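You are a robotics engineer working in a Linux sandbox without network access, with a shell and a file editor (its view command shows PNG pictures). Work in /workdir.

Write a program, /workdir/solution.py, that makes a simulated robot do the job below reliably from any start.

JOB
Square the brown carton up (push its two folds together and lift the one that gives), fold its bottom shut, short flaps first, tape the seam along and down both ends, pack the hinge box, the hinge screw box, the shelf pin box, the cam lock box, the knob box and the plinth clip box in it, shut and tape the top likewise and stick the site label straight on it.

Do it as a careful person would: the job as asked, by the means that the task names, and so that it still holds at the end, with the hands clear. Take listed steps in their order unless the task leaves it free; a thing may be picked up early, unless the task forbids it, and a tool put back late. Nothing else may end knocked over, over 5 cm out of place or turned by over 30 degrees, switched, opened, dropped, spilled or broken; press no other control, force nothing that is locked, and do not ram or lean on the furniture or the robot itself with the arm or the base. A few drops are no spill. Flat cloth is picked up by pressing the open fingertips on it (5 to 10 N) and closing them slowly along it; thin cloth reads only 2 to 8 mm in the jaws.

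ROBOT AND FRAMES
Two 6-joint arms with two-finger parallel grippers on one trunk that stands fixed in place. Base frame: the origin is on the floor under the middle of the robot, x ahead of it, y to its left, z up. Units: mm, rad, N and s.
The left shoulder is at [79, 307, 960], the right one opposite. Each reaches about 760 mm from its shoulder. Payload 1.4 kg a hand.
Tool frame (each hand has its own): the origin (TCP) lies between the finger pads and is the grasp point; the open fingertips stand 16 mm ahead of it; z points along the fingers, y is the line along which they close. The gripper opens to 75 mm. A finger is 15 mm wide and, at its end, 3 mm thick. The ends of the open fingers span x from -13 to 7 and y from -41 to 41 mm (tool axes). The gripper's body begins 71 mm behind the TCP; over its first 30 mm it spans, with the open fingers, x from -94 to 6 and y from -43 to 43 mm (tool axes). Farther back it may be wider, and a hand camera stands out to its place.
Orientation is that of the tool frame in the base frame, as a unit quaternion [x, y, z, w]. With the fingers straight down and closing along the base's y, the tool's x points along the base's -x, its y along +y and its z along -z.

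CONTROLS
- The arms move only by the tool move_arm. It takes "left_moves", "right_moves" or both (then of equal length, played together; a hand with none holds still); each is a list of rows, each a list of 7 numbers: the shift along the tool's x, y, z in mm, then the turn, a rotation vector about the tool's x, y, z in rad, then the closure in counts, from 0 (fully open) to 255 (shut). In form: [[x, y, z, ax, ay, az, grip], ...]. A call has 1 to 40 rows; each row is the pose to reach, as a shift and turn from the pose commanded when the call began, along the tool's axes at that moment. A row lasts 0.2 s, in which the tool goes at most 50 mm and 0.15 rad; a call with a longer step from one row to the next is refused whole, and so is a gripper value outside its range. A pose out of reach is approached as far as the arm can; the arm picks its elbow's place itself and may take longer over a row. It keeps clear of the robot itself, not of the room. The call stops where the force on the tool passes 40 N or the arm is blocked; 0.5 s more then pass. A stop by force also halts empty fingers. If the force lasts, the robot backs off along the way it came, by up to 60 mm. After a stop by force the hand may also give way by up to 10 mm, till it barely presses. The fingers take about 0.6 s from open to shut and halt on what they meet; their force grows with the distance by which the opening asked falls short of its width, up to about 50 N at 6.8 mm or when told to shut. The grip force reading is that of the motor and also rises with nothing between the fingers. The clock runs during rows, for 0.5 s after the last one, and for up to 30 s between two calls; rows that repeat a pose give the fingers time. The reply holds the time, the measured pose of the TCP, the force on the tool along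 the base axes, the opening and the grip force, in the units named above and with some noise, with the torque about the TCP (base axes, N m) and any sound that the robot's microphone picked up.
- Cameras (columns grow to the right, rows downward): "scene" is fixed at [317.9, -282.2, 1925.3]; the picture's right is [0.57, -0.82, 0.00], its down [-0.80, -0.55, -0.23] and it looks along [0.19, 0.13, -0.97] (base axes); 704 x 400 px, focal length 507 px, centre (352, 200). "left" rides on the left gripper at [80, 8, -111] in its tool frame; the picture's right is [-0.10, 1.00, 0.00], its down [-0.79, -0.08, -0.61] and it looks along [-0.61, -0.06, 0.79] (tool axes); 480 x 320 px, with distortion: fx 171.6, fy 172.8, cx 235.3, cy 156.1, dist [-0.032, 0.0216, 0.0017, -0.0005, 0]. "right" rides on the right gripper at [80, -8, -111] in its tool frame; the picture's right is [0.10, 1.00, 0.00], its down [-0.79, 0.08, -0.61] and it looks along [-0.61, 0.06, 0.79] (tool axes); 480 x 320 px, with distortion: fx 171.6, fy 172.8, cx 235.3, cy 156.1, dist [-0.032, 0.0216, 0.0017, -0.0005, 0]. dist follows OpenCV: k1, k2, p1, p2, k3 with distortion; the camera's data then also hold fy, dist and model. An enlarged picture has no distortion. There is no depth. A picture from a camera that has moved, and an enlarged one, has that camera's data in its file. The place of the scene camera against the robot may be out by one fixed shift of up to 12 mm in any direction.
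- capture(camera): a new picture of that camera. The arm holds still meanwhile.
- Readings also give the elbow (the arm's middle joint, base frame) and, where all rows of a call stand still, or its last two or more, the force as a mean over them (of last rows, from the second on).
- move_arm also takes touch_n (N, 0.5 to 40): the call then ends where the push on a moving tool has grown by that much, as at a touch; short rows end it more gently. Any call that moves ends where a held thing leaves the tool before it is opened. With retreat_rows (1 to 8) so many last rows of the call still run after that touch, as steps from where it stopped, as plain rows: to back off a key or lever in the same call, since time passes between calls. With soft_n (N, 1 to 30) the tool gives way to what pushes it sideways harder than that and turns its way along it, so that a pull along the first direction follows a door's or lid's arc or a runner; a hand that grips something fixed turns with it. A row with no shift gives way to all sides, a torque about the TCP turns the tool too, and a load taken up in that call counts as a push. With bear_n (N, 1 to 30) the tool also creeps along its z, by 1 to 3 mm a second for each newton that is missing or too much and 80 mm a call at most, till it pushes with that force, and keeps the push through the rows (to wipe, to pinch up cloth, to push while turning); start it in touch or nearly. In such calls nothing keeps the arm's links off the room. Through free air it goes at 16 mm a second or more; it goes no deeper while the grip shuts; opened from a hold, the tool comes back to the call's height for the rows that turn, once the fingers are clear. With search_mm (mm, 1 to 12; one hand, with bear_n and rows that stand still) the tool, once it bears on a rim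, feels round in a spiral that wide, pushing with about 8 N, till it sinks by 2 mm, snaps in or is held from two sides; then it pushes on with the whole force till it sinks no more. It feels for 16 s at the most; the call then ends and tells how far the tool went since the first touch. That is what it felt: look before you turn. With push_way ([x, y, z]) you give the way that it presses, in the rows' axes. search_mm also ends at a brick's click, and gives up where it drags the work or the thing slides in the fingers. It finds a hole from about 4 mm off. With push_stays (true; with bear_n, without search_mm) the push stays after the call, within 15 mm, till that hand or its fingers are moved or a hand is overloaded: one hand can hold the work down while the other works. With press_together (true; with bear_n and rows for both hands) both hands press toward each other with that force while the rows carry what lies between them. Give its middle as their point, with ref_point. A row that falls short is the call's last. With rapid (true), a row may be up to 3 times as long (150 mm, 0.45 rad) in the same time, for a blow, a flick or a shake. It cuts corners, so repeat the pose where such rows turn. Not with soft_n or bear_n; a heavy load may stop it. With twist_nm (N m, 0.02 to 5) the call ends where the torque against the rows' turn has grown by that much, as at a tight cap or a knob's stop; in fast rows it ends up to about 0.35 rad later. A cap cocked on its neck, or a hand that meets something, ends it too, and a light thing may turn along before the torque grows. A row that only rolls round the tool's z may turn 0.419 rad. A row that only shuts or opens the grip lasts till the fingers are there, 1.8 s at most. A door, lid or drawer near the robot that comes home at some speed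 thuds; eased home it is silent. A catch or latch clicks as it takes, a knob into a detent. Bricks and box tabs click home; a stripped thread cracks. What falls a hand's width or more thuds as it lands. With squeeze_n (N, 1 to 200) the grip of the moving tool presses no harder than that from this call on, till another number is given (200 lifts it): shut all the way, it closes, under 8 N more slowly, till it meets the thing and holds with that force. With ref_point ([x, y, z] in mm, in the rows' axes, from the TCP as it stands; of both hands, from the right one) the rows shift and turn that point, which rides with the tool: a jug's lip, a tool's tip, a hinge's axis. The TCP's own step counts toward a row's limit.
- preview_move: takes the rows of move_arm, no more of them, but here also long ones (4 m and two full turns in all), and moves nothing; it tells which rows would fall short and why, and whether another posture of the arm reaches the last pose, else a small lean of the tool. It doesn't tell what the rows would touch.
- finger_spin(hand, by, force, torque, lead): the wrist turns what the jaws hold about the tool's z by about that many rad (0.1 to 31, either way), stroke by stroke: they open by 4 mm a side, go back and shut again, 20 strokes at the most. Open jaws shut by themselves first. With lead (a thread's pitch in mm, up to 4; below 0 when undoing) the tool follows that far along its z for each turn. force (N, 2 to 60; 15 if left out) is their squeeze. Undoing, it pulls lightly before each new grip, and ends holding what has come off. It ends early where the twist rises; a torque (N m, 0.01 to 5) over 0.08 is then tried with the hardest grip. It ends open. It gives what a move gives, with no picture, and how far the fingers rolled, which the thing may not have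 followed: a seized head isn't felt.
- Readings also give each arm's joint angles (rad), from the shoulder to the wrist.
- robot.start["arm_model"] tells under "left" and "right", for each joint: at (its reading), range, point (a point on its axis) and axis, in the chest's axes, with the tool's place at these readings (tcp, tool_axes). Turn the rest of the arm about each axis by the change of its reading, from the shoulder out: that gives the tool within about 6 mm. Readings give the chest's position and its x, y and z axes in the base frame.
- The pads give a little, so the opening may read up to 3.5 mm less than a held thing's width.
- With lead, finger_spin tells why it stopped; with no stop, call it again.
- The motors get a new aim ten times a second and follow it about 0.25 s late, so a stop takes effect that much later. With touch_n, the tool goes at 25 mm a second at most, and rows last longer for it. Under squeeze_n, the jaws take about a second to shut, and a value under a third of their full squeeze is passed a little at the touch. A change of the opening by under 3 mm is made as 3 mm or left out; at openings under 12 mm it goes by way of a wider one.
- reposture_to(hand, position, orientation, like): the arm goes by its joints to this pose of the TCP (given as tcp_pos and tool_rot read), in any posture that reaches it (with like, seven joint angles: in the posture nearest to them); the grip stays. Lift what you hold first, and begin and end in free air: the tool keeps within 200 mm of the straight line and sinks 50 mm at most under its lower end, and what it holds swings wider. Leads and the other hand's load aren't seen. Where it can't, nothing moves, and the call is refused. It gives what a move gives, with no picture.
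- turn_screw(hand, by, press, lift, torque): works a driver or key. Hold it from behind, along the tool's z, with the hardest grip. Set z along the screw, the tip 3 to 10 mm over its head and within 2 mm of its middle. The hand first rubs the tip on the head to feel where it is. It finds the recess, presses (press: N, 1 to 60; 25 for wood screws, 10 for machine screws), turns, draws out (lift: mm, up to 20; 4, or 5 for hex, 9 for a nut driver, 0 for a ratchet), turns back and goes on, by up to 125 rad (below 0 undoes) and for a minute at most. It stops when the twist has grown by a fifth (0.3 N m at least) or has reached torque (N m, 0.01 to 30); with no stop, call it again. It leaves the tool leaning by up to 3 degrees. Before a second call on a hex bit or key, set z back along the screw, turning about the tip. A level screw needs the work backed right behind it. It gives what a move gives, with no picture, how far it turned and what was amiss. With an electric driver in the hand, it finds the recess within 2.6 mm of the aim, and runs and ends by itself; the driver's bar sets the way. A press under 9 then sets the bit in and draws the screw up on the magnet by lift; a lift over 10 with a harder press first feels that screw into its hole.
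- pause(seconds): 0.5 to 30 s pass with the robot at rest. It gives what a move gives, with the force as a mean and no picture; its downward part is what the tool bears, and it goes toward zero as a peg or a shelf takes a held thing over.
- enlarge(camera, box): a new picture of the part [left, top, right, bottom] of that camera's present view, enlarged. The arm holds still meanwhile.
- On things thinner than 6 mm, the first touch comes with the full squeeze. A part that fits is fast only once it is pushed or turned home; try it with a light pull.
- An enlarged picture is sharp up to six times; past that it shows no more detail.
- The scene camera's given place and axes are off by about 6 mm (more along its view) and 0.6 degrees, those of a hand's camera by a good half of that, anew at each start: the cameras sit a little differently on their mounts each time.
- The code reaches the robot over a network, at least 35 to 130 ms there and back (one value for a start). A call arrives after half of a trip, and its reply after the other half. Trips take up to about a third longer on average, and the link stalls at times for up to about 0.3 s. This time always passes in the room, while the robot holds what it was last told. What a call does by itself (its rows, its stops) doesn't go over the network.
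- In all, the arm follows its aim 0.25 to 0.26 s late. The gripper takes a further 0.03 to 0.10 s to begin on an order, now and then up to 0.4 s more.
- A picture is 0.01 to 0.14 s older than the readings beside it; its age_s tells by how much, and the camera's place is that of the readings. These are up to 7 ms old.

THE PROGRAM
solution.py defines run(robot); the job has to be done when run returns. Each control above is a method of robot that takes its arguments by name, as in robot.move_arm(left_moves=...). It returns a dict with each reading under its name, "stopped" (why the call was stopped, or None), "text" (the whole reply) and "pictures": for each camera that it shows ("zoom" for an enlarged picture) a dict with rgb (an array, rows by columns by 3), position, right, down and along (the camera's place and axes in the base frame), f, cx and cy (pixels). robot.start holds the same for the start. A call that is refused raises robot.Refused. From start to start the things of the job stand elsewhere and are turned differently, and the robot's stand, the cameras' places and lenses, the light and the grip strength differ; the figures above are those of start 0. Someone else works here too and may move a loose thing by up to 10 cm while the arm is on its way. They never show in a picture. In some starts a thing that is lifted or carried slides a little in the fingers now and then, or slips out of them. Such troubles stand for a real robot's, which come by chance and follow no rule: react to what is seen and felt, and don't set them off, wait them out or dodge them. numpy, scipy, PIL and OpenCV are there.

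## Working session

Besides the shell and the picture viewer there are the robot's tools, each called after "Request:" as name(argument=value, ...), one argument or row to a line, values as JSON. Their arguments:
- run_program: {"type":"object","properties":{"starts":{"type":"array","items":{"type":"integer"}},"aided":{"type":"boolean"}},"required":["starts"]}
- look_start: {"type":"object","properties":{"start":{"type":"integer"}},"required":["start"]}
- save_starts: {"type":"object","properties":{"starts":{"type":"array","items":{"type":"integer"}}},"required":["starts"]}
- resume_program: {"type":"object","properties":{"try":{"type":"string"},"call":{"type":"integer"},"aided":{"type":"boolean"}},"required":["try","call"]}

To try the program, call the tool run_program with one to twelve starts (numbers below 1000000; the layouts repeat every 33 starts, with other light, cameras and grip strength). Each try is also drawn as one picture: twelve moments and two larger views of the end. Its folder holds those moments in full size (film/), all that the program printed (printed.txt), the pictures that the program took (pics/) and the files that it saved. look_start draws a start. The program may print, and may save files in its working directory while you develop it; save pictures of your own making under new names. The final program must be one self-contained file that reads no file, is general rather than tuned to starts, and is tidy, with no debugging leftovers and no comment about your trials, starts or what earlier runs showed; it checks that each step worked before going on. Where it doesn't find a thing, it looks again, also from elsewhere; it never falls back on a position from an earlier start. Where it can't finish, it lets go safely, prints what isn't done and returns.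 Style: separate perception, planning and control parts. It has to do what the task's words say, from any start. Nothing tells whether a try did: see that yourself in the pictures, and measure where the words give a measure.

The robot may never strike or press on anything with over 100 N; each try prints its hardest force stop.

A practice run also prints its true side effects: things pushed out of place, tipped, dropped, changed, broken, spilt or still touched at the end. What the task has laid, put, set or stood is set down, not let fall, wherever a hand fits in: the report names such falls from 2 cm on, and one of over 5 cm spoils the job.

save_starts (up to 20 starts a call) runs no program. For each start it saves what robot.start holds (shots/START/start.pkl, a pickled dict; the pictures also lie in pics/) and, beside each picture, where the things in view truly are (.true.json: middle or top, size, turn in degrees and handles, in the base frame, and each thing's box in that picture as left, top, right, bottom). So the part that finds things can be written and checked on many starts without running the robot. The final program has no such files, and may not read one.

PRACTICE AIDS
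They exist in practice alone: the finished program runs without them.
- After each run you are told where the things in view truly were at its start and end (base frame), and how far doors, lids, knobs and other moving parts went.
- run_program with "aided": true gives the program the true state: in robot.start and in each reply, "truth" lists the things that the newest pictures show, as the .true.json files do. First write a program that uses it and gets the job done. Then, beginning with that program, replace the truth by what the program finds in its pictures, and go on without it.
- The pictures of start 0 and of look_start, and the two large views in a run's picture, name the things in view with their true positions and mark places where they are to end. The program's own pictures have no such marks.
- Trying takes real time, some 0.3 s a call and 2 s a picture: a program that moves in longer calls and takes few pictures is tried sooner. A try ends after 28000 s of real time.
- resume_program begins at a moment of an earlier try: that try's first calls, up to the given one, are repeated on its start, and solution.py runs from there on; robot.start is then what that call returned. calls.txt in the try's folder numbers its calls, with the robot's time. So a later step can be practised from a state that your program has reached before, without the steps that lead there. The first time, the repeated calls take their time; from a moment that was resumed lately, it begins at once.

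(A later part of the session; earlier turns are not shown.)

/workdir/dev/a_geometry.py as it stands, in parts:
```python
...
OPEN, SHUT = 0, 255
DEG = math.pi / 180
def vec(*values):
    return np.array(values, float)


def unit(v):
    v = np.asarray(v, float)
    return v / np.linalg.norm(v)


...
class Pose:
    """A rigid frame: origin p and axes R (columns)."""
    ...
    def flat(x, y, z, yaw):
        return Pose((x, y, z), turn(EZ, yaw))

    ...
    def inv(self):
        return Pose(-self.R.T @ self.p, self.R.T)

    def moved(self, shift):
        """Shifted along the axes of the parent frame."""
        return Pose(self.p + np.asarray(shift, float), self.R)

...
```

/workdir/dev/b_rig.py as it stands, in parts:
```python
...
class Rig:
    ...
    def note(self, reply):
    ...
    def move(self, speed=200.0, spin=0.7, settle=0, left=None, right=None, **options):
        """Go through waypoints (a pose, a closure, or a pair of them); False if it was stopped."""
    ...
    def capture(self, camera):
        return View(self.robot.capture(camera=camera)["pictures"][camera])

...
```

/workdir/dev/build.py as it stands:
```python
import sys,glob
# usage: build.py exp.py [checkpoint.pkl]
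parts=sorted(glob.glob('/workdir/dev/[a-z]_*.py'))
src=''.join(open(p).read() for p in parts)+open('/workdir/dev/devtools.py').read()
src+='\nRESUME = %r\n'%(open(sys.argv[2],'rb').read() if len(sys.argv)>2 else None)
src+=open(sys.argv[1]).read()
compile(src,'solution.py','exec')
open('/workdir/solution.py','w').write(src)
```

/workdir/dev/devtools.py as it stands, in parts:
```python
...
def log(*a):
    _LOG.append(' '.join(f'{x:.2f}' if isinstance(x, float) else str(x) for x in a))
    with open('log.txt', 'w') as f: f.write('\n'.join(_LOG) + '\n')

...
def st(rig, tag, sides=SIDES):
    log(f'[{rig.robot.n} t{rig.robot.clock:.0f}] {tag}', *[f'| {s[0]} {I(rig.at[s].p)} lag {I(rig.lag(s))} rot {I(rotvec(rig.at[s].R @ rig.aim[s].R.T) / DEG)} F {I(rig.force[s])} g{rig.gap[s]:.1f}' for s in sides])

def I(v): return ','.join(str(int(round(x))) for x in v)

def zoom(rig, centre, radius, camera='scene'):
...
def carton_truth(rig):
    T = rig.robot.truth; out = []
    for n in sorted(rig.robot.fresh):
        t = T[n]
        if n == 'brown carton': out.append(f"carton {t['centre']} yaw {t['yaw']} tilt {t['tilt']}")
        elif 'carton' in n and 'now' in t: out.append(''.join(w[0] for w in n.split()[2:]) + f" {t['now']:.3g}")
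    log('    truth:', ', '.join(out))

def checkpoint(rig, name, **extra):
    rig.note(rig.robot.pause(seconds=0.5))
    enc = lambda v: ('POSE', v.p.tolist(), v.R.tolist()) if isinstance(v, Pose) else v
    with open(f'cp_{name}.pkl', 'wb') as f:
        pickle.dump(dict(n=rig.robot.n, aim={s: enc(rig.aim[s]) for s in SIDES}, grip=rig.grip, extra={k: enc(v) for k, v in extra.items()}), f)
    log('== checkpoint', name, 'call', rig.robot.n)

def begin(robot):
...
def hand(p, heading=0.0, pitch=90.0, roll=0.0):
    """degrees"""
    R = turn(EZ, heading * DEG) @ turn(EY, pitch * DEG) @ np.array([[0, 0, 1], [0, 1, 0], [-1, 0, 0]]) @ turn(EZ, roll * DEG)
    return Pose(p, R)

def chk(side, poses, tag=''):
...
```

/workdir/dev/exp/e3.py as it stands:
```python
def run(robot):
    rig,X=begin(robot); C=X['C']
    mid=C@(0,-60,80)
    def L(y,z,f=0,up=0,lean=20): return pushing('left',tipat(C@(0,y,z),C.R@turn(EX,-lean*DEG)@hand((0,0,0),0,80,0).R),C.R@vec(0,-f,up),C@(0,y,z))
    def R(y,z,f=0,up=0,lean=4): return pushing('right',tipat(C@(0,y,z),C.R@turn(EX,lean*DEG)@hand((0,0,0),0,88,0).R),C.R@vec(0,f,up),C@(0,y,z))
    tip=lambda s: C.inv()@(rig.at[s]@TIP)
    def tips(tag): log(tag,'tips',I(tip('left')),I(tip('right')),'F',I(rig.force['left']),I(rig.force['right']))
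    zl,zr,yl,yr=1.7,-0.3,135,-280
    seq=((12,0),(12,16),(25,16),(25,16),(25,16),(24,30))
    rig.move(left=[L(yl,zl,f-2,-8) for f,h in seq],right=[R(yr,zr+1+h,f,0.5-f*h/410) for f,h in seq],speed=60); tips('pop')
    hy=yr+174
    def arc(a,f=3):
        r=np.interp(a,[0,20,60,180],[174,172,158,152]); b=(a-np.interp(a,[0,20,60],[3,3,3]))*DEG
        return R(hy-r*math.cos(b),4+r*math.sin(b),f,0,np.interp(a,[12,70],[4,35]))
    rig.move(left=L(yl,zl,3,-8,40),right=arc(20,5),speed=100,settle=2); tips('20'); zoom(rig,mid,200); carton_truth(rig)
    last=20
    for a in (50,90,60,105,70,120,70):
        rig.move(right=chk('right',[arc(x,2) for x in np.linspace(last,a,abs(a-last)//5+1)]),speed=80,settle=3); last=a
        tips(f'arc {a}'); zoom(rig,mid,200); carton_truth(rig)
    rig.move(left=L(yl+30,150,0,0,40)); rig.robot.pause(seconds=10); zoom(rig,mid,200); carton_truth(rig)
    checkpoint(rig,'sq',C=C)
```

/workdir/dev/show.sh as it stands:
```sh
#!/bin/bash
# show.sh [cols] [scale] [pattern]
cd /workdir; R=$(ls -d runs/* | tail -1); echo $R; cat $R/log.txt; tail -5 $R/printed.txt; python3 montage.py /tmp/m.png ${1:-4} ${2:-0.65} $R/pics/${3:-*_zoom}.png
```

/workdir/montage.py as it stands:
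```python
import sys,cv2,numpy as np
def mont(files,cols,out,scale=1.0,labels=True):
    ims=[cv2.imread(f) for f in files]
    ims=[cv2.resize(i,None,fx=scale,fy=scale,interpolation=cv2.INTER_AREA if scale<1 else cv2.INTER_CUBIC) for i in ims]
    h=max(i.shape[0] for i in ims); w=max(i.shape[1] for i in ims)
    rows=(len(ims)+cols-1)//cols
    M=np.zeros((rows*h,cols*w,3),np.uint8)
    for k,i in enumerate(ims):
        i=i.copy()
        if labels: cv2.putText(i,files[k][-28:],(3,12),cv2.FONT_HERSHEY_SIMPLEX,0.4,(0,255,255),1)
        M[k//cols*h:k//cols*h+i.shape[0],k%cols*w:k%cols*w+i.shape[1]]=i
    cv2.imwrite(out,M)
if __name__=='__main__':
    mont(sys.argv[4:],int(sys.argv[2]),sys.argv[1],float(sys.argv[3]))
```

View /tmp/m.png

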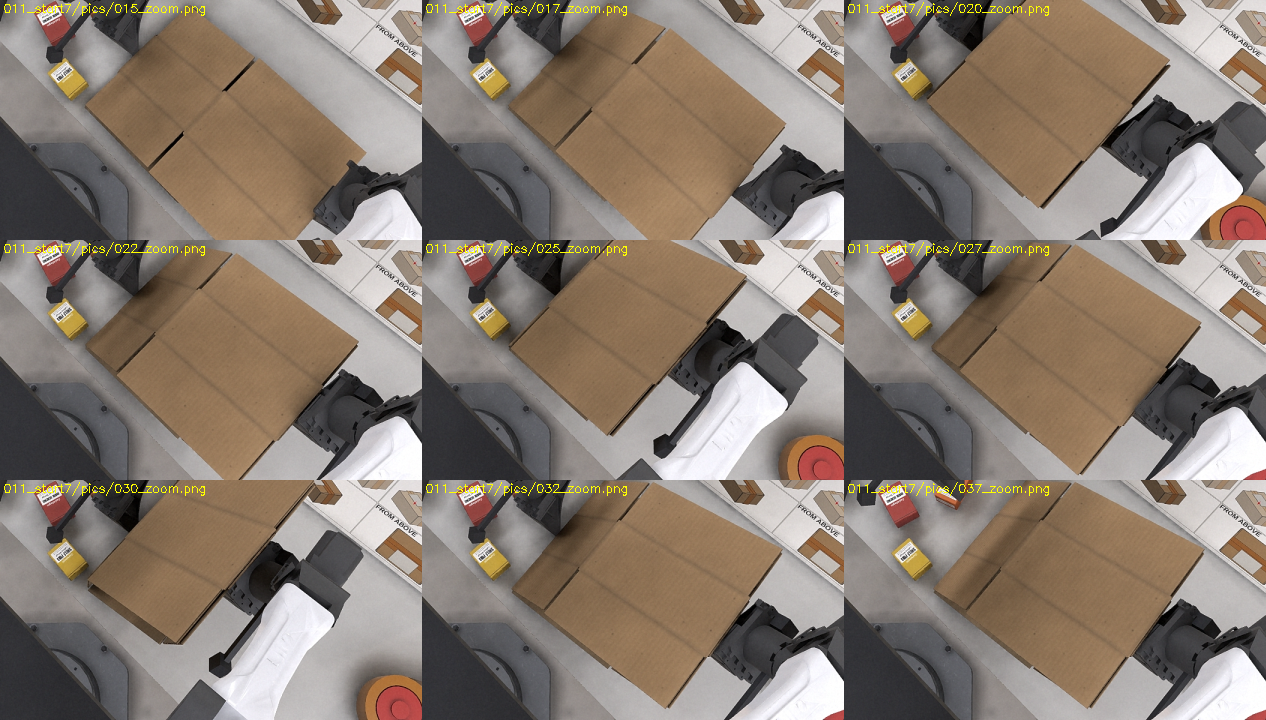

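```bash
cd /workdir/dev && python3 - <<'E'
s=open('exp/e3.py').read()
i=s.index('    hy=yr+174')
s=s[:i]+'''    hy=yr+174
    def arc(a,f=None):
        y,z=hy-170*math.cos(a*DEG),4+170*math.sin(a*DEG)
        d=vec(hy+240-y,4-z); lever=170*240*math.sin(a*DEG)/np.linalg.norm(d)
        f=min(20,450/lever) if f is None else f; d=unit(d)*f
        return R(y-5,z-10,d[0],d[1]-(1.0 if f else 0),np.interp(a,[12,70,120],[4,0,-5]))
    rig.move(left=L(yl,zl,5,-8,45),right=arc(20),speed=100,settle=2); tips('20'); zoom(rig,mid,200); carton_truth(rig)
    last=20
    for a in (50,90,120):
        rig.move(right=chk('right',[arc(x) for x in np.linspace(last,a,abs(a-last)//5+1)]),speed=80,settle=3); last=a
        tips(f'arc {a}'); zoom(rig,mid,200); carton_truth(rig)
    rig.move(right=[arc(x,0) for x in np.linspace(120,75,10)]+[R(-200,230)],speed=80); zoom(rig,mid,200); carton_truth(rig)
    rig.move(left=L(yl+50,150,0,0,40)); zoom(rig,mid,200); carton_truth(rig)
    checkpoint(rig,'sq',C=C)
    rig.robot.pause(seconds=20); zoom(rig,mid,200); carton_truth(rig)
'''
open('exp/e3.py','w').write(s)
E
python3 build.py exp/e3.py ../runs/009_start7/cp_met.pkl; tail -3 ../runs/011_start7/calls.txt
```

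```text
26 52.6 s pause
27 52.7 s enlarge
28 53.8 s pause
```

Request:
resume_program(
  try="009_start7",
  call=6,
  aided=true,
)

```text
start 7: the program ran to its end; ended at 54 s after 17 calls; force stops 0; side effects: none; picture: runs/012_start7/film.png
truly, at the start (base frame, mm): brown carton middle [411.0, -120.0, 742.0], turned -90.0 degrees; hinge box middle [405.0, 319.0, 758.0], turned -64.0 degrees; brown carton inside top [366.0, -120.0, 828.0], turned -90.0 degrees; hinge screw box middle [342.0, 158.0, 756.0], turned 165.0 degrees; shelf pin box middle [289.0, 64.0, 754.0], turned 177.0 degrees; cam lock box middle [524.0, 317.0, 757.0], turned -144.0 degrees; knob box middle [295.0, 280.0, 759.0], turned 122.0 degrees; plinth clip box middle [437.0, 108.0, 757.0], turned -72.0 degrees; site label middle [580.0, 127.0, 815.0], turned -111.0 degrees; brown carton left bottom flap middle [321.0, -84.0, 749.0], turned to 0.0 degrees (shut 90.0, open 0.0); brown carton front bottom flap middle [317.0, -119.0, 742.0], turned to 0.0 degrees (shut 90.0, open 0.0); brown carton left wall middle [411.0, -85.0, 749.0], turned to 2.0 degrees (shut 90.0, open 0.0); brown carton back bottom flap middle [316.0, -289.0, 752.0], turned to 0.0 degrees (shut 90.0, open 0.0); brown carton left top flap middle [501.0, -86.0, 749.0], turned to 0.0 degrees (shut 90.0, open 0.0); brown carton front top flap middle [505.0, -121.0, 742.0], turned to 0.0 degrees (shut 90.0, open 0.0); brown carton back wall middle [410.0, -290.0, 752.0], turned to 178.0 degrees (shut 90.0, open 0.0)
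truly, at the end (base frame, mm): brown carton middle [410.0, -119.0, 742.0], turned -91.0 degrees; hinge box middle [405.0, 319.0, 758.0], turned -64.0 degrees; hinge screw box middle [342.0, 158.0, 756.0], turned 165.0 degrees; shelf pin box middle [289.0, 64.0, 754.0], turned 177.0 degrees; cam lock box middle [524.0, 317.0, 757.0], turned -144.0 degrees; knob box middle [295.0, 280.0, 759.0], turned 122.0 degrees; plinth clip box middle [437.0, 108.0, 757.0], turned -72.0 degrees; site label middle [580.0, 127.0, 815.0], turned -111.0 degrees; brown carton left wall middle [411.0, -34.0, 821.0], turned to 64.7 degrees (shut 90.0, open 0.0); brown carton back wall middle [409.0, -192.0, 899.0], turned to 115.3 degrees (shut 90.0, open 0.0); brown carton left bottom flap middle [321.0, -33.0, 821.0], turned to 0.0 degrees (shut 90.0, open 0.0); brown carton left top flap middle [501.0, -35.0, 821.0], turned to 0.0 degrees (shut 90.0, open 0.0); brown carton right wall middle [408.0, -277.0, 820.0], turned to 64.7 degrees (shut 90.0, open 0.0); brown carton back bottom flap middle [315.0, -191.0, 899.0], turned to 0.0 degrees (shut 90.0, open 0.0); brown carton back top flap middle [503.0, -193.0, 899.0], turned to -0.0 degrees (shut 90.0, open 0.0); brown carton right bottom flap middle [318.0, -276.0, 820.0], turned to -0.0 degrees (shut 90.0, open 0.0)
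truly, parts that move: brown carton left bottom flap turns from 90 (shut) to 0 (open) degrees: 0 at the start, 0 to 0 on the way, 0 at the end; brown carton front bottom flap turns from 90 (shut) to 0 (open) degrees: 0 at the start, 0 to 0.1 on the way, 0.1 at the end; brown carton left wall turns from 90 (shut) to 0 (open) degrees: 2 at the start, 2 to 130.3 on the way, 64.7 at the end; brown carton back bottom flap turns from 90 (shut) to 0 (open) degrees: 0 at the start, 0 to 0 on the way, 0 at the end; brown carton left top flap turns from 90 (shut) to 0 (open) degrees: 0 at the start, 0 to 0 on the way, 0 at the end; brown carton front top flap turns from 90 (shut) to 0 (open) degrees: 0 at the start, 0 to 0.1 on the way, 0.1 at the end; brown carton back wall turns from 90 (shut) to 0 (open) degrees: 178 at the start, 49.7 to 178 on the way, 115.3 at the end; brown carton right wall turns from 90 (shut) to 0 (open) degrees: 2 at the start, 2 to 130.3 on the way, 64.7 at the end
```

```bash
/workdir/dev/show.sh 4 0.5; tail -3 /workdir/runs/012*/calls.txt
```

```text
runs/012_start7
pop tips -2,127,3 7,-269,32 F -1,18,7 1,-21,0
20 tips 0,139,2 3,-264,47 F 0,7,10 1,-12,0
    truth: carton [412.0, -104.0, 742.0] yaw -90.0 tilt 0, bw 162, lbf -0, ltf -0, lw 18.3, rbf -0, rw 18.3
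arc 50 tips 0,139,2 5,-222,120 F -1,7,9 2,-6,2
    truth: carton [412.0, -104.0, 742.0] yaw -90.0 tilt 0, bw 133, lbf 0, ltf -0, lw 47.2, rbf -0, rtf -0, rw 47.2
arc 90 tips 0,139,2 3,-105,161 F 0,6,9 -3,-2,0
    truth: carton [412.0, -105.0, 743.0] yaw -90.0 tilt 1, btf -0, bw 87.5, lbf 0, ltf -0, lw 92.5, rbf -0, rw 92.5
arc 120 tips 0,139,2 0,-32,137 F 0,6,9 -3,-4,0
    truth: carton [411.0, -128.0, 750.0] yaw -91.0 tilt 4, bw 49.7, lbf 0, ltf 0, lw 130, rbf -0, rtf -0, rw 130
    truth: carton [410.0, -119.0, 742.0] yaw -91.0 tilt 0, bw 115, fbf 0.1, ftf 0.1, lbf 0, ltf 0, lw 64.8, rw 64.8
    truth: carton [410.0, -119.0, 742.0] yaw -91.0 tilt 0, bbf 0, btf -0, bw 115, lbf 0, ltf 0, lw 64.7, rw 64.7
== checkpoint sq call 21
    truth: carton [410.0, -119.0, 742.0] yaw -91.0 tilt 0, bbf 0, btf -0, bw 115, lbf 0, ltf 0, lw 64.7, rw 64.7
21 33.6 s pause
22 54.2 s pause
23 54.3 s enlarge
```

```bash
cd /workdir/dev && python3 - <<'E'
s=open('exp/e3.py').read()
i=s.index('    last=20')
s=s[:i]+'''    last=20
    def ang(tag): rig.capture('scene'); T=rig.robot.truth; log(tag,T['brown carton left wall']['now'],T['brown carton']['tilt'],T['brown carton']['centre'],I(rig.force['right']))
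    for a,b,w in ((60,20,0),(80,35,0),(92,40,0),(92,40,20),(110,45,0),(110,45,20)):
        rig.move(right=chk('right',[arc(x,0 if x<a-35 and a>60 else None) for x in np.linspace(last,a,abs(a-last)//5+1)]),speed=80,settle=3)
        if w: rig.note(rig.robot.pause(seconds=w))
        ang(f'arc {a} {w}')
        rig.move(right=[arc(x,0).moved((0,-5,0)) for x in np.linspace(a,b,10)],speed=80,settle=3); last=b
        ang(f'   back {b}')
'''
open('exp/e4.py','w').write(s)
E
python3 build.py exp/e4.py ../runs/009_start7/cp_met.pkl
```

```text
(no output)
```

Request:
resume_program(
  try="009_start7",
  call=6,
  aided=true,
)

```text
start 7: the program ran to its end; ended at 113 s after 30 calls; force stops 0; side effects: site carton is still touched; picture: runs/013_start7/film.png
truly, at the start (base frame, mm): brown carton middle [411.0, -120.0, 742.0], turned -90.0 degrees; hinge box middle [405.0, 319.0, 758.0], turned -64.0 degrees; brown carton inside top [366.0, -120.0, 828.0], turned -90.0 degrees; hinge screw box middle [342.0, 158.0, 756.0], turned 165.0 degrees; shelf pin box middle [289.0, 64.0, 754.0], turned 177.0 degrees; cam lock box middle [524.0, 317.0, 757.0], turned -144.0 degrees; knob box middle [295.0, 280.0, 759.0], turned 122.0 degrees; plinth clip box middle [437.0, 108.0, 757.0], turned -72.0 degrees; site label middle [580.0, 127.0, 815.0], turned -111.0 degrees; brown carton left bottom flap middle [321.0, -84.0, 749.0], turned to 0.0 degrees (shut 90.0, open 0.0); brown carton front bottom flap middle [317.0, -119.0, 742.0], turned to 0.0 degrees (shut 90.0, open 0.0); brown carton left wall middle [411.0, -85.0, 749.0], turned to 2.0 degrees (shut 90.0, open 0.0); brown carton back bottom flap middle [316.0, -289.0, 752.0],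 turned to 0.0 degrees (shut 90.0, open 0.0); brown carton left top flap middle [501.0, -86.0, 749.0], turned to 0.0 degrees (shut 90.0, open 0.0); brown carton front top flap middle [505.0, -121.0, 742.0], turned to 0.0 degrees (shut 90.0, open 0.0); brown carton back wall middle [410.0, -290.0, 752.0], turned to 178.0 degrees (shut 90.0, open 0.0)
truly, at the end (base frame, mm): brown carton middle [413.0, -104.0, 742.0], turned -91.0 degrees; hinge box middle [405.0, 319.0, 758.0], turned -64.0 degrees; brown carton inside top [368.0, -103.0, 828.0], turned -91.0 degrees; hinge screw box middle [342.0, 158.0, 756.0], turned 165.0 degrees; shelf pin box middle [289.0, 64.0, 754.0], turned 177.0 degrees; cam lock box middle [524.0, 317.0, 757.0], turned -144.0 degrees; knob box middle [295.0, 280.0, 759.0], turned 122.0 degrees; plinth clip box middle [437.0, 108.0, 757.0], turned -72.0 degrees; site label middle [580.0, 127.0, 815.0], turned -111.0 degrees; brown carton left wall middle [413.0, -66.0, 764.0], turned to 12.3 degrees (shut 90.0, open 0.0); brown carton back wall middle [409.0, -270.0, 782.0], turned to 167.7 degrees (shut 90.0, open 0.0); brown carton left bottom flap middle [323.0, -65.0, 764.0], turned to 0.0 degrees (shut 90.0, open 0.0); brown carton left top flap middle [503.0, -68.0, 764.0], turned to 0.0 degrees (shut 90.0, open 0.0); brown carton right bottom flap middle [319.0, -306.0, 760.0], turned to -0.0 degrees (shut 90.0, open 0.0); brown carton back top flap middle [503.0, -272.0, 782.0], turned to -0.0 degrees (shut 90.0, open 0.0); brown carton back bottom flap middle [316.0, -268.0, 782.0], turned to 0.0 degrees (shut 90.0, open 0.0)
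truly, parts that move: brown carton left bottom flap turns from 90 (shut) to 0 (open) degrees: 0 at the start, 0 to 0 on the way, 0 at the end; brown carton front bottom flap turns from 90 (shut) to 0 (open) degrees: 0 at the start, 0 to 0.1 on the way, 0.1 at the end; brown carton left wall turns from 90 (shut) to 0 (open) degrees: 2 at the start, 2 to 57.5 on the way, 12.3 at the end; brown carton back bottom flap turns from 90 (shut) to 0 (open) degrees: 0 at the start, 0 to 0 on the way, 0 at the end; brown carton left top flap turns from 90 (shut) to 0 (open) degrees: 0 at the start, 0 to 0 on the way, 0 at the end; brown carton front top flap turns from 90 (shut) to 0 (open) degrees: 0 at the start, 0 to 0.2 on the way, 0.2 at the end; brown carton back wall turns from 90 (shut) to 0 (open) degrees: 178 at the start, 122.5 to 178 on the way, 167.7 at the end; brown carton right wall turns from 90 (shut) to 0 (open) degrees: 2 at the start, 2 to 57.5 on the way, 12.3 at the end
```

```bash
/workdir/dev/show.sh 4 0.5
```

```text
runs/013_start7
pop tips -2,127,4 6,-269,31 F 0,21,7 0,-22,0
20 tips 0,140,2 7,-263,46 F 0,7,10 3,-12,0
    truth: carton [413.0, -103.0, 742.0] yaw -90.0 tilt 0, bw 162, lbf 0, ltf -0, lw 18, rbf -0, rw 18
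arc 60 0 57.50 0 [413.0, -103.0, 742.0] 2,-4,2
   back 20 12.30 0 [413.0, -104.0, 742.0] 0,0,1
arc 80 0 12.30 0 [413.0, -104.0, 742.0] -3,0,-1
   back 35 12.30 0 [413.0, -104.0, 742.0] 0,0,1
arc 92 0 12.30 0 [413.0, -104.0, 742.0] -4,-1,0
   back 40 12.30 0 [413.0, -104.0, 742.0] 0,0,1
arc 92 20 12.30 0 [413.0, -104.0, 742.0] -2,-1,0
   back 40 12.30 0 [413.0, -104.0, 742.0] -1,1,0
arc 110 0 12.30 0 [413.0, -104.0, 742.0] -4,-2,-1
   back 45 12.30 0 [413.0, -104.0, 742.0] -2,1,1
arc 110 20 12.30 0 [413.0, -104.0, 742.0] -2,-1,0
   back 45 12.30 0 [413.0, -104.0, 742.0] 0,0,1
```

```bash
cd /workdir/dev
cat > exp/e5.py <<'E'
def gun(rig,where,r=150):
    zoom(rig,where,r); t=rig.robot.truth.get('red tape gun'); log('   gun',t if 'red tape gun' in rig.robot.fresh else None)
    return Pose.flat(*t['centre'],t['yaw']*DEG)
def run(robot):
    rig,X=begin(robot)
    rig.move(right=(hand((380,-350,950),-20,80),OPEN))
    G=gun(rig,(450,-515,770))
    H=G@hand((-80,-14,0),0,90)
    rig.move(right=chk('right',[(H.moved((0,0,80)),100),H]),speed=120,settle=2); st(rig,'at',['right']); rig.capture('right')
    rig.move(right=SHUT,settle=4); st(rig,'shut',['right'])
    rig.move(right=H.moved((0,0,40)),speed=60,settle=4); st(rig,'lift',['right']); log(rig.moment['right']*1000); gun(rig,G.p)
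    G2=Pose.flat(400,-520,769,60*DEG); H2=G2@G.inv()@H
    rig.move(right=chk('right',[H2.moved((0,0,40)),H2.moved((0,0,2))]),speed=80,settle=2); st(rig,'laid',['right'])
    rig.move(right=[100,100,100,H2.moved((0,0,100))]); G=gun(rig,G2.p)
    H=G@hand((-48,-14,0),180,90)
    rig.move(right=chk('right',[G@hand((-60,-14,100),-90,90),H.moved((0,0,80)),H]),speed=120,settle=2); st(rig,'at',['right']); rig.capture('right')
    rig.move(right=SHUT,settle=4); st(rig,'shut',['right']); G=gun(rig,G.p); rig.capture('right')
    held=rig.at['right'].inv()@G
    rig.move(right=H.moved((0,0,60)),speed=60,settle=4); st(rig,'lift',['right']); log(rig.moment['right']*1000); gun(rig,G.p); rig.capture('right')
    P=hand((480,-400,1050),0,0)
    rig.move(right=chk('right',[H.moved((0,0,180)),hand((450,-420,1030),-60,50),P]),settle=4); st(rig,'hang',['right']); log(rig.moment['right']*1000); gun(rig,P.p); rig.capture('right')
    checkpoint(rig,'hang',held=held)
E
python3 build.py exp/e5.py ../runs/012_start7/cp_sq.pkl
```

```text
(no output)
```

Request:
resume_program(
  try="012_start7",
  call=21,
  aided=true,
)

```text
start 7: the program crashed; ended at 35 s after 3 calls; force stops 0; side effects: none; picture: runs/014_start7/film.png
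truly, at the start (base frame, mm): brown carton middle [411.0, -120.0, 742.0], turned -90.0 degrees; hinge box middle [405.0, 319.0, 758.0], turned -64.0 degrees; brown carton inside top [366.0, -120.0, 828.0], turned -90.0 degrees; hinge screw box middle [342.0, 158.0, 756.0], turned 165.0 degrees; shelf pin box middle [289.0, 64.0, 754.0], turned 177.0 degrees; cam lock box middle [524.0, 317.0, 757.0], turned -144.0 degrees; knob box middle [295.0, 280.0, 759.0], turned 122.0 degrees; plinth clip box middle [437.0, 108.0, 757.0], turned -72.0 degrees; site label middle [580.0, 127.0, 815.0], turned -111.0 degrees; brown carton left bottom flap middle [321.0, -84.0, 749.0], turned to 0.0 degrees (shut 90.0, open 0.0); brown carton front bottom flap middle [317.0, -119.0, 742.0], turned to 0.0 degrees (shut 90.0, open 0.0); brown carton left wall middle [411.0, -85.0, 749.0], turned to 2.0 degrees (shut 90.0, open 0.0); brown carton back bottom flap middle [316.0, -289.0, 752.0], turned to 0.0 degrees (shut 90.0, open 0.0); brown carton left top flap middle [501.0, -86.0, 749.0], turned to 0.0 degrees (shut 90.0, open 0.0); brown carton front top flap middle [505.0, -121.0, 742.0], turned to 0.0 degrees (shut 90.0, open 0.0); brown carton back wall middle [410.0, -290.0, 752.0], turned to 178.0 degrees (shut 90.0, open 0.0)
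truly, at the end (base frame, mm): brown carton middle [410.0, -119.0, 742.0], turned -91.0 degrees; hinge box middle [405.0, 319.0, 758.0], turned -64.0 degrees; hinge screw box middle [342.0, 158.0, 756.0], turned 165.0 degrees; shelf pin box middle [289.0, 64.0, 754.0], turned 177.0 degrees; cam lock box middle [524.0, 317.0, 757.0], turned -144.0 degrees; knob box middle [295.0, 280.0, 759.0], turned 122.0 degrees; plinth clip box middle [437.0, 108.0, 757.0], turned -72.0 degrees; site label middle [580.0, 127.0, 815.0], turned -111.0 degrees; brown carton left wall middle [411.0, -34.0, 821.0], turned to 64.7 degrees (shut 90.0, open 0.0); brown carton right wall middle [408.0, -277.0, 820.0], turned to 64.7 degrees (shut 90.0, open 0.0); brown carton left bottom flap middle [321.0, -33.0, 821.0], turned to 0.0 degrees (shut 90.0, open 0.0); brown carton right bottom flap middle [318.0, -276.0, 820.0], turned to -0.0 degrees (shut 90.0, open 0.0); brown carton left top flap middle [501.0, -35.0, 821.0], turned to 0.0 degrees (shut 90.0, open 0.0); brown carton back wall middle [409.0, -192.0, 899.0], turned to 115.3 degrees (shut 90.0, open 0.0); brown carton back bottom flap middle [315.0, -191.0, 899.0], turned to 0.0 degrees (shut 90.0, open 0.0); brown carton right top flap middle [498.0, -279.0, 820.0], turned to -0.0 degrees (shut 90.0, open 0.0)
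truly, parts that move: brown carton left bottom flap turns from 90 (shut) to 0 (open) degrees: 0 at the start, 0 to 0 on the way, 0 at the end; brown carton front bottom flap turns from 90 (shut) to 0 (open) degrees: 0 at the start, 0 to 0.1 on the way, 0.1 at the end; brown carton left wall turns from 90 (shut) to 0 (open) degrees: 2 at the start, 2 to 130.3 on the way, 64.7 at the end; brown carton back bottom flap turns from 90 (shut) to 0 (open) degrees: 0 at the start, 0 to 0 on the way, 0 at the end; brown carton left top flap turns from 90 (shut) to 0 (open) degrees: 0 at the start, 0 to 0 on the way, 0 at the end; brown carton front top flap turns from 90 (shut) to 0 (open) degrees: 0 at the start, 0 to 0.1 on the way, 0.1 at the end; brown carton back wall turns from 90 (shut) to 0 (open) degrees: 178 at the start, 49.7 to 178 on the way, 115.3 at the end; brown carton right wall turns from 90 (shut) to 0 (open) degrees: 2 at the start, 2 to 130.3 on the way, 64.7 at the end
Traceback (most recent call last):
  File "solution.py", line 381, in run
    G=gun(rig,(450,-515,770))
  File "solution.py", line 377, in gun
    return Pose.flat(*t['centre'],t['yaw']*DEG)
                      ~^^^^^^^^^^
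TypeError: 'NoneType' object is not subscriptable
```

```bash
/workdir/dev/show.sh 4 0.55 '0[2-9]*_[rz]*'
```

```text
runs/014_start7
   gun None
    G=gun(rig,(450,-515,770))
  File "solution.py", line 377, in gun
    return Pose.flat(*t['centre'],t['yaw']*DEG)
                      ~^^^^^^^^^^
TypeError: 'NoneType' object is not subscriptable
```

View /tmp/m.png

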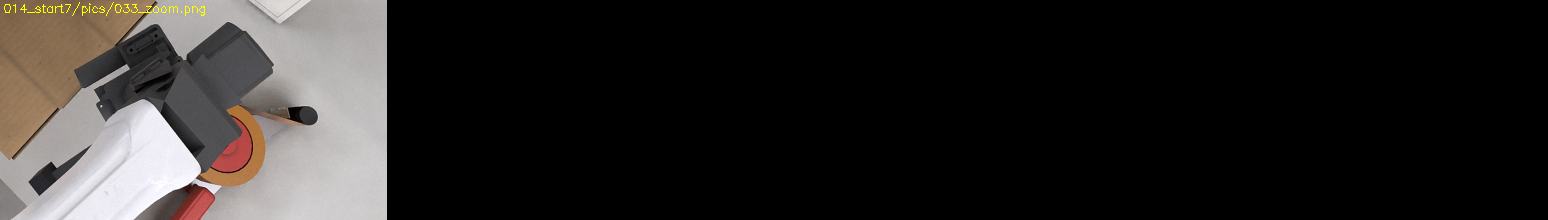

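```bash
cd /workdir && ls dev dev/exp runs && cat dev/a_geometry.py
```

```text
dev:
a_geometry.py
b_rig.py
build.py
devtools.py
exp
kin0.py
off.py
show.sh
t.py

dev/exp:
e1.py
e2.py
e3.py
e4.py
e5.py

runs:
002_start9
003_start10
004_start9
005_start10
006_start7
007_start7
008_start7
009_start7
010_start7
011_start7
012_start7
013_start7
014_start7
import math

import cv2
import numpy as np
from scipy import ndimage, optimize
from scipy.spatial.transform import Rotation

# ======================================================================================
# Geometry and arm kinematics (mm, rad)
# ======================================================================================

EX, EY, EZ = np.eye(3)
SIDES = ("left", "right")
OPEN, SHUT = 0, 255
DEG = math.pi / 180


def vec(*values):
    return np.array(values, float)


def unit(v):
    v = np.asarray(v, float)
    return v / np.linalg.norm(v)


def turn(axis, angle):
    """Rotation matrix for an angle about an axis."""
    return Rotation.from_rotvec(unit(axis) * angle).as_matrix()


def rotvec(matrix):
    return Rotation.from_matrix(matrix).as_rotvec()


def wrap(angle, period=2 * math.pi):
    return (angle + period / 2) % period - period / 2


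def other(side):
    return "left" if side == "right" else "right"


class Pose:
    """A rigid frame: origin p and axes R (columns)."""

    def __init__(self, p=(0, 0, 0), R=np.eye(3)):
        self.p = np.array(p, float)
        self.R = np.array(R, float)

    @staticmethod
    def flat(x, y, z, yaw):
        return Pose((x, y, z), turn(EZ, yaw))

    @staticmethod
    def aimed(p, z, x):
        """Frame at p with the given z axis and its x axis as near to x as may be."""
        z = unit(z)
        x = unit(np.asarray(x, float) - z * np.dot(x, z))
        return Pose(p, np.column_stack([x, np.cross(z, x), z]))

    def __matmul__(self, thing):
        if isinstance(thing, Pose):
            return Pose(self.p + self.R @ thing.p, self.R @ thing.R)
        return np.asarray(thing, float) @ self.R.T + self.p

    def inv(self):
        return Pose(-self.R.T @ self.p, self.R.T)

    def moved(self, shift):
        """Shifted along the axes of the parent frame."""
        return Pose(self.p + np.asarray(shift, float), self.R)

    def stepped(self, shift):
        """Shifted along its own axes."""
        return Pose(self @ shift, self.R)

    def swung(self, point, axis, angle):
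        """Turned about a line of the parent frame."""
        R = turn(axis, angle)
        return Pose(point + R @ (self.p - point), R @ self.R)

    def toward(self, goal, share):
        step = Rotation.from_rotvec(rotvec(self.R.T @ goal.R) * share).as_matrix()
        return Pose(self.p + (goal.p - self.p) * share, self.R @ step)

    def gap(self, goal):
        """Distance and angle to another frame."""
        return np.linalg.norm(goal.p - self.p), np.linalg.norm(rotvec(self.R.T @ goal.R))

    @property
    def yaw(self):
        return math.atan2(self.R[1, 0], self.R[0, 0])


ARM_BASE = {"left": vec(60, 300, 960), "right": vec(60, -300, 960)}
SHOULDER_OUT, UPPER_ARM, FOREARM, FOREARM_RISE, WRIST_LINK = 20.0, 264.0, 245.0, 60.0, 74.0
WRIST_TO_TCP = vec(44.0, 0.0, 166.3)
JOINT_LOW = vec(-2.58, -1.535, 0.035, -1.535, -1.535, -2.059)
JOINT_HIGH = vec(2.58, 2.059, 3.054, 1.535, 1.535, 2.059)


def arm_joints(side, tool):
    """Joint angles (swing, shoulder, elbow, pitch, yaw, roll) for a tool pose; None out of reach."""
    wrist = tool @ -WRIST_TO_TCP - ARM_BASE[side]
    swing = math.atan2(wrist[1], wrist[0])
    c, s = math.cos(swing), math.sin(swing)
    local = np.array([[c, s, 0], [-s, c, 0], [0, 0, 1]]) @ tool.R
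    yaw = math.asin(max(-1.0, min(1.0, local[1, 2])))
    pitch = math.atan2(-local[2, 2], local[0, 2])
    up = vec(math.sin(pitch), 0, math.cos(pitch))
    roll = math.atan2(up @ local[:, 1], -up @ local[:, 0])
    out = math.hypot(wrist[0], wrist[1]) - SHOULDER_OUT - WRIST_LINK * math.cos(pitch)
    high = wrist[2] + WRIST_LINK * math.sin(pitch)
    fore, reach = math.hypot(FOREARM, FOREARM_RISE), math.hypot(out, high)
    cos_bend = (reach ** 2 - UPPER_ARM ** 2 - fore ** 2) / (2 * UPPER_ARM * fore)
    if abs(cos_bend) >= 1:
        return None
    bend = math.acos(cos_bend)
    shoulder = math.atan2(out, high) - math.atan2(fore * math.sin(bend), UPPER_ARM + fore * cos_bend)
    elbow = bend + math.atan2(FOREARM_RISE, FOREARM)
    return vec(swing, shoulder, elbow, pitch - shoulder - elbow + math.pi / 2, yaw, roll)


def joint_room(side, tool):
    """How far (rad) the tightest joint is from its end; below zero if the pose can't be had."""
    q = arm_joints(side, tool)
    if q is None:
        return -1.0
    stretch = q[2] - math.atan2(FOREARM_RISE, FOREARM) - 0.25
    return min((q - JOINT_LOW).min(), (JOINT_HIGH - q).min(), stretch)


def arm_chain(side, q):
    """Points and axes of the six joints, and the tool's pose, for these joint angles."""
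    frame, points, axes = Pose(ARM_BASE[side]), [], []
    links = ((vec(0, 0, 0), EZ, q[0]), (vec(SHOULDER_OUT, 0, 0), EY, q[1]),
             (vec(0, 0, UPPER_ARM), EY, q[2] - math.pi / 2), (vec(FOREARM, 0, FOREARM_RISE), EY, q[3]),
             (vec(WRIST_LINK, 0, 0), EZ, q[4]), (vec(0, 0, 0), EX, q[5]))
    for shift, axis, angle in links:
        frame = frame @ Pose(shift, turn(axis, angle))
        points.append(frame.p)
        axes.append(frame.R @ axis)
    return np.array(points), np.array(axes), (frame @ Pose.aimed((0, 0, 0), EX, -EZ)).stepped(WRIST_TO_TCP)


JOINT_STIFFNESS = vec(80, 80, 80, 10, 10, 10) * 1000.0


def pushing(side, tool, force, point=None, torque=(0, 0, 0)):
    """The aim that makes the soft arm stand at this pose while it exerts a force at a point."""
    q = arm_joints(side, tool)
    if q is None:
        return tool
    points, axes, _ = arm_chain(side, q)
    point = tool.p if point is None else point
    torques = np.sum(axes * (np.cross(point - points, force) + torque), axis=1)
    return arm_chain(side, q + torques / JOINT_STIFFNESS)[2]
```

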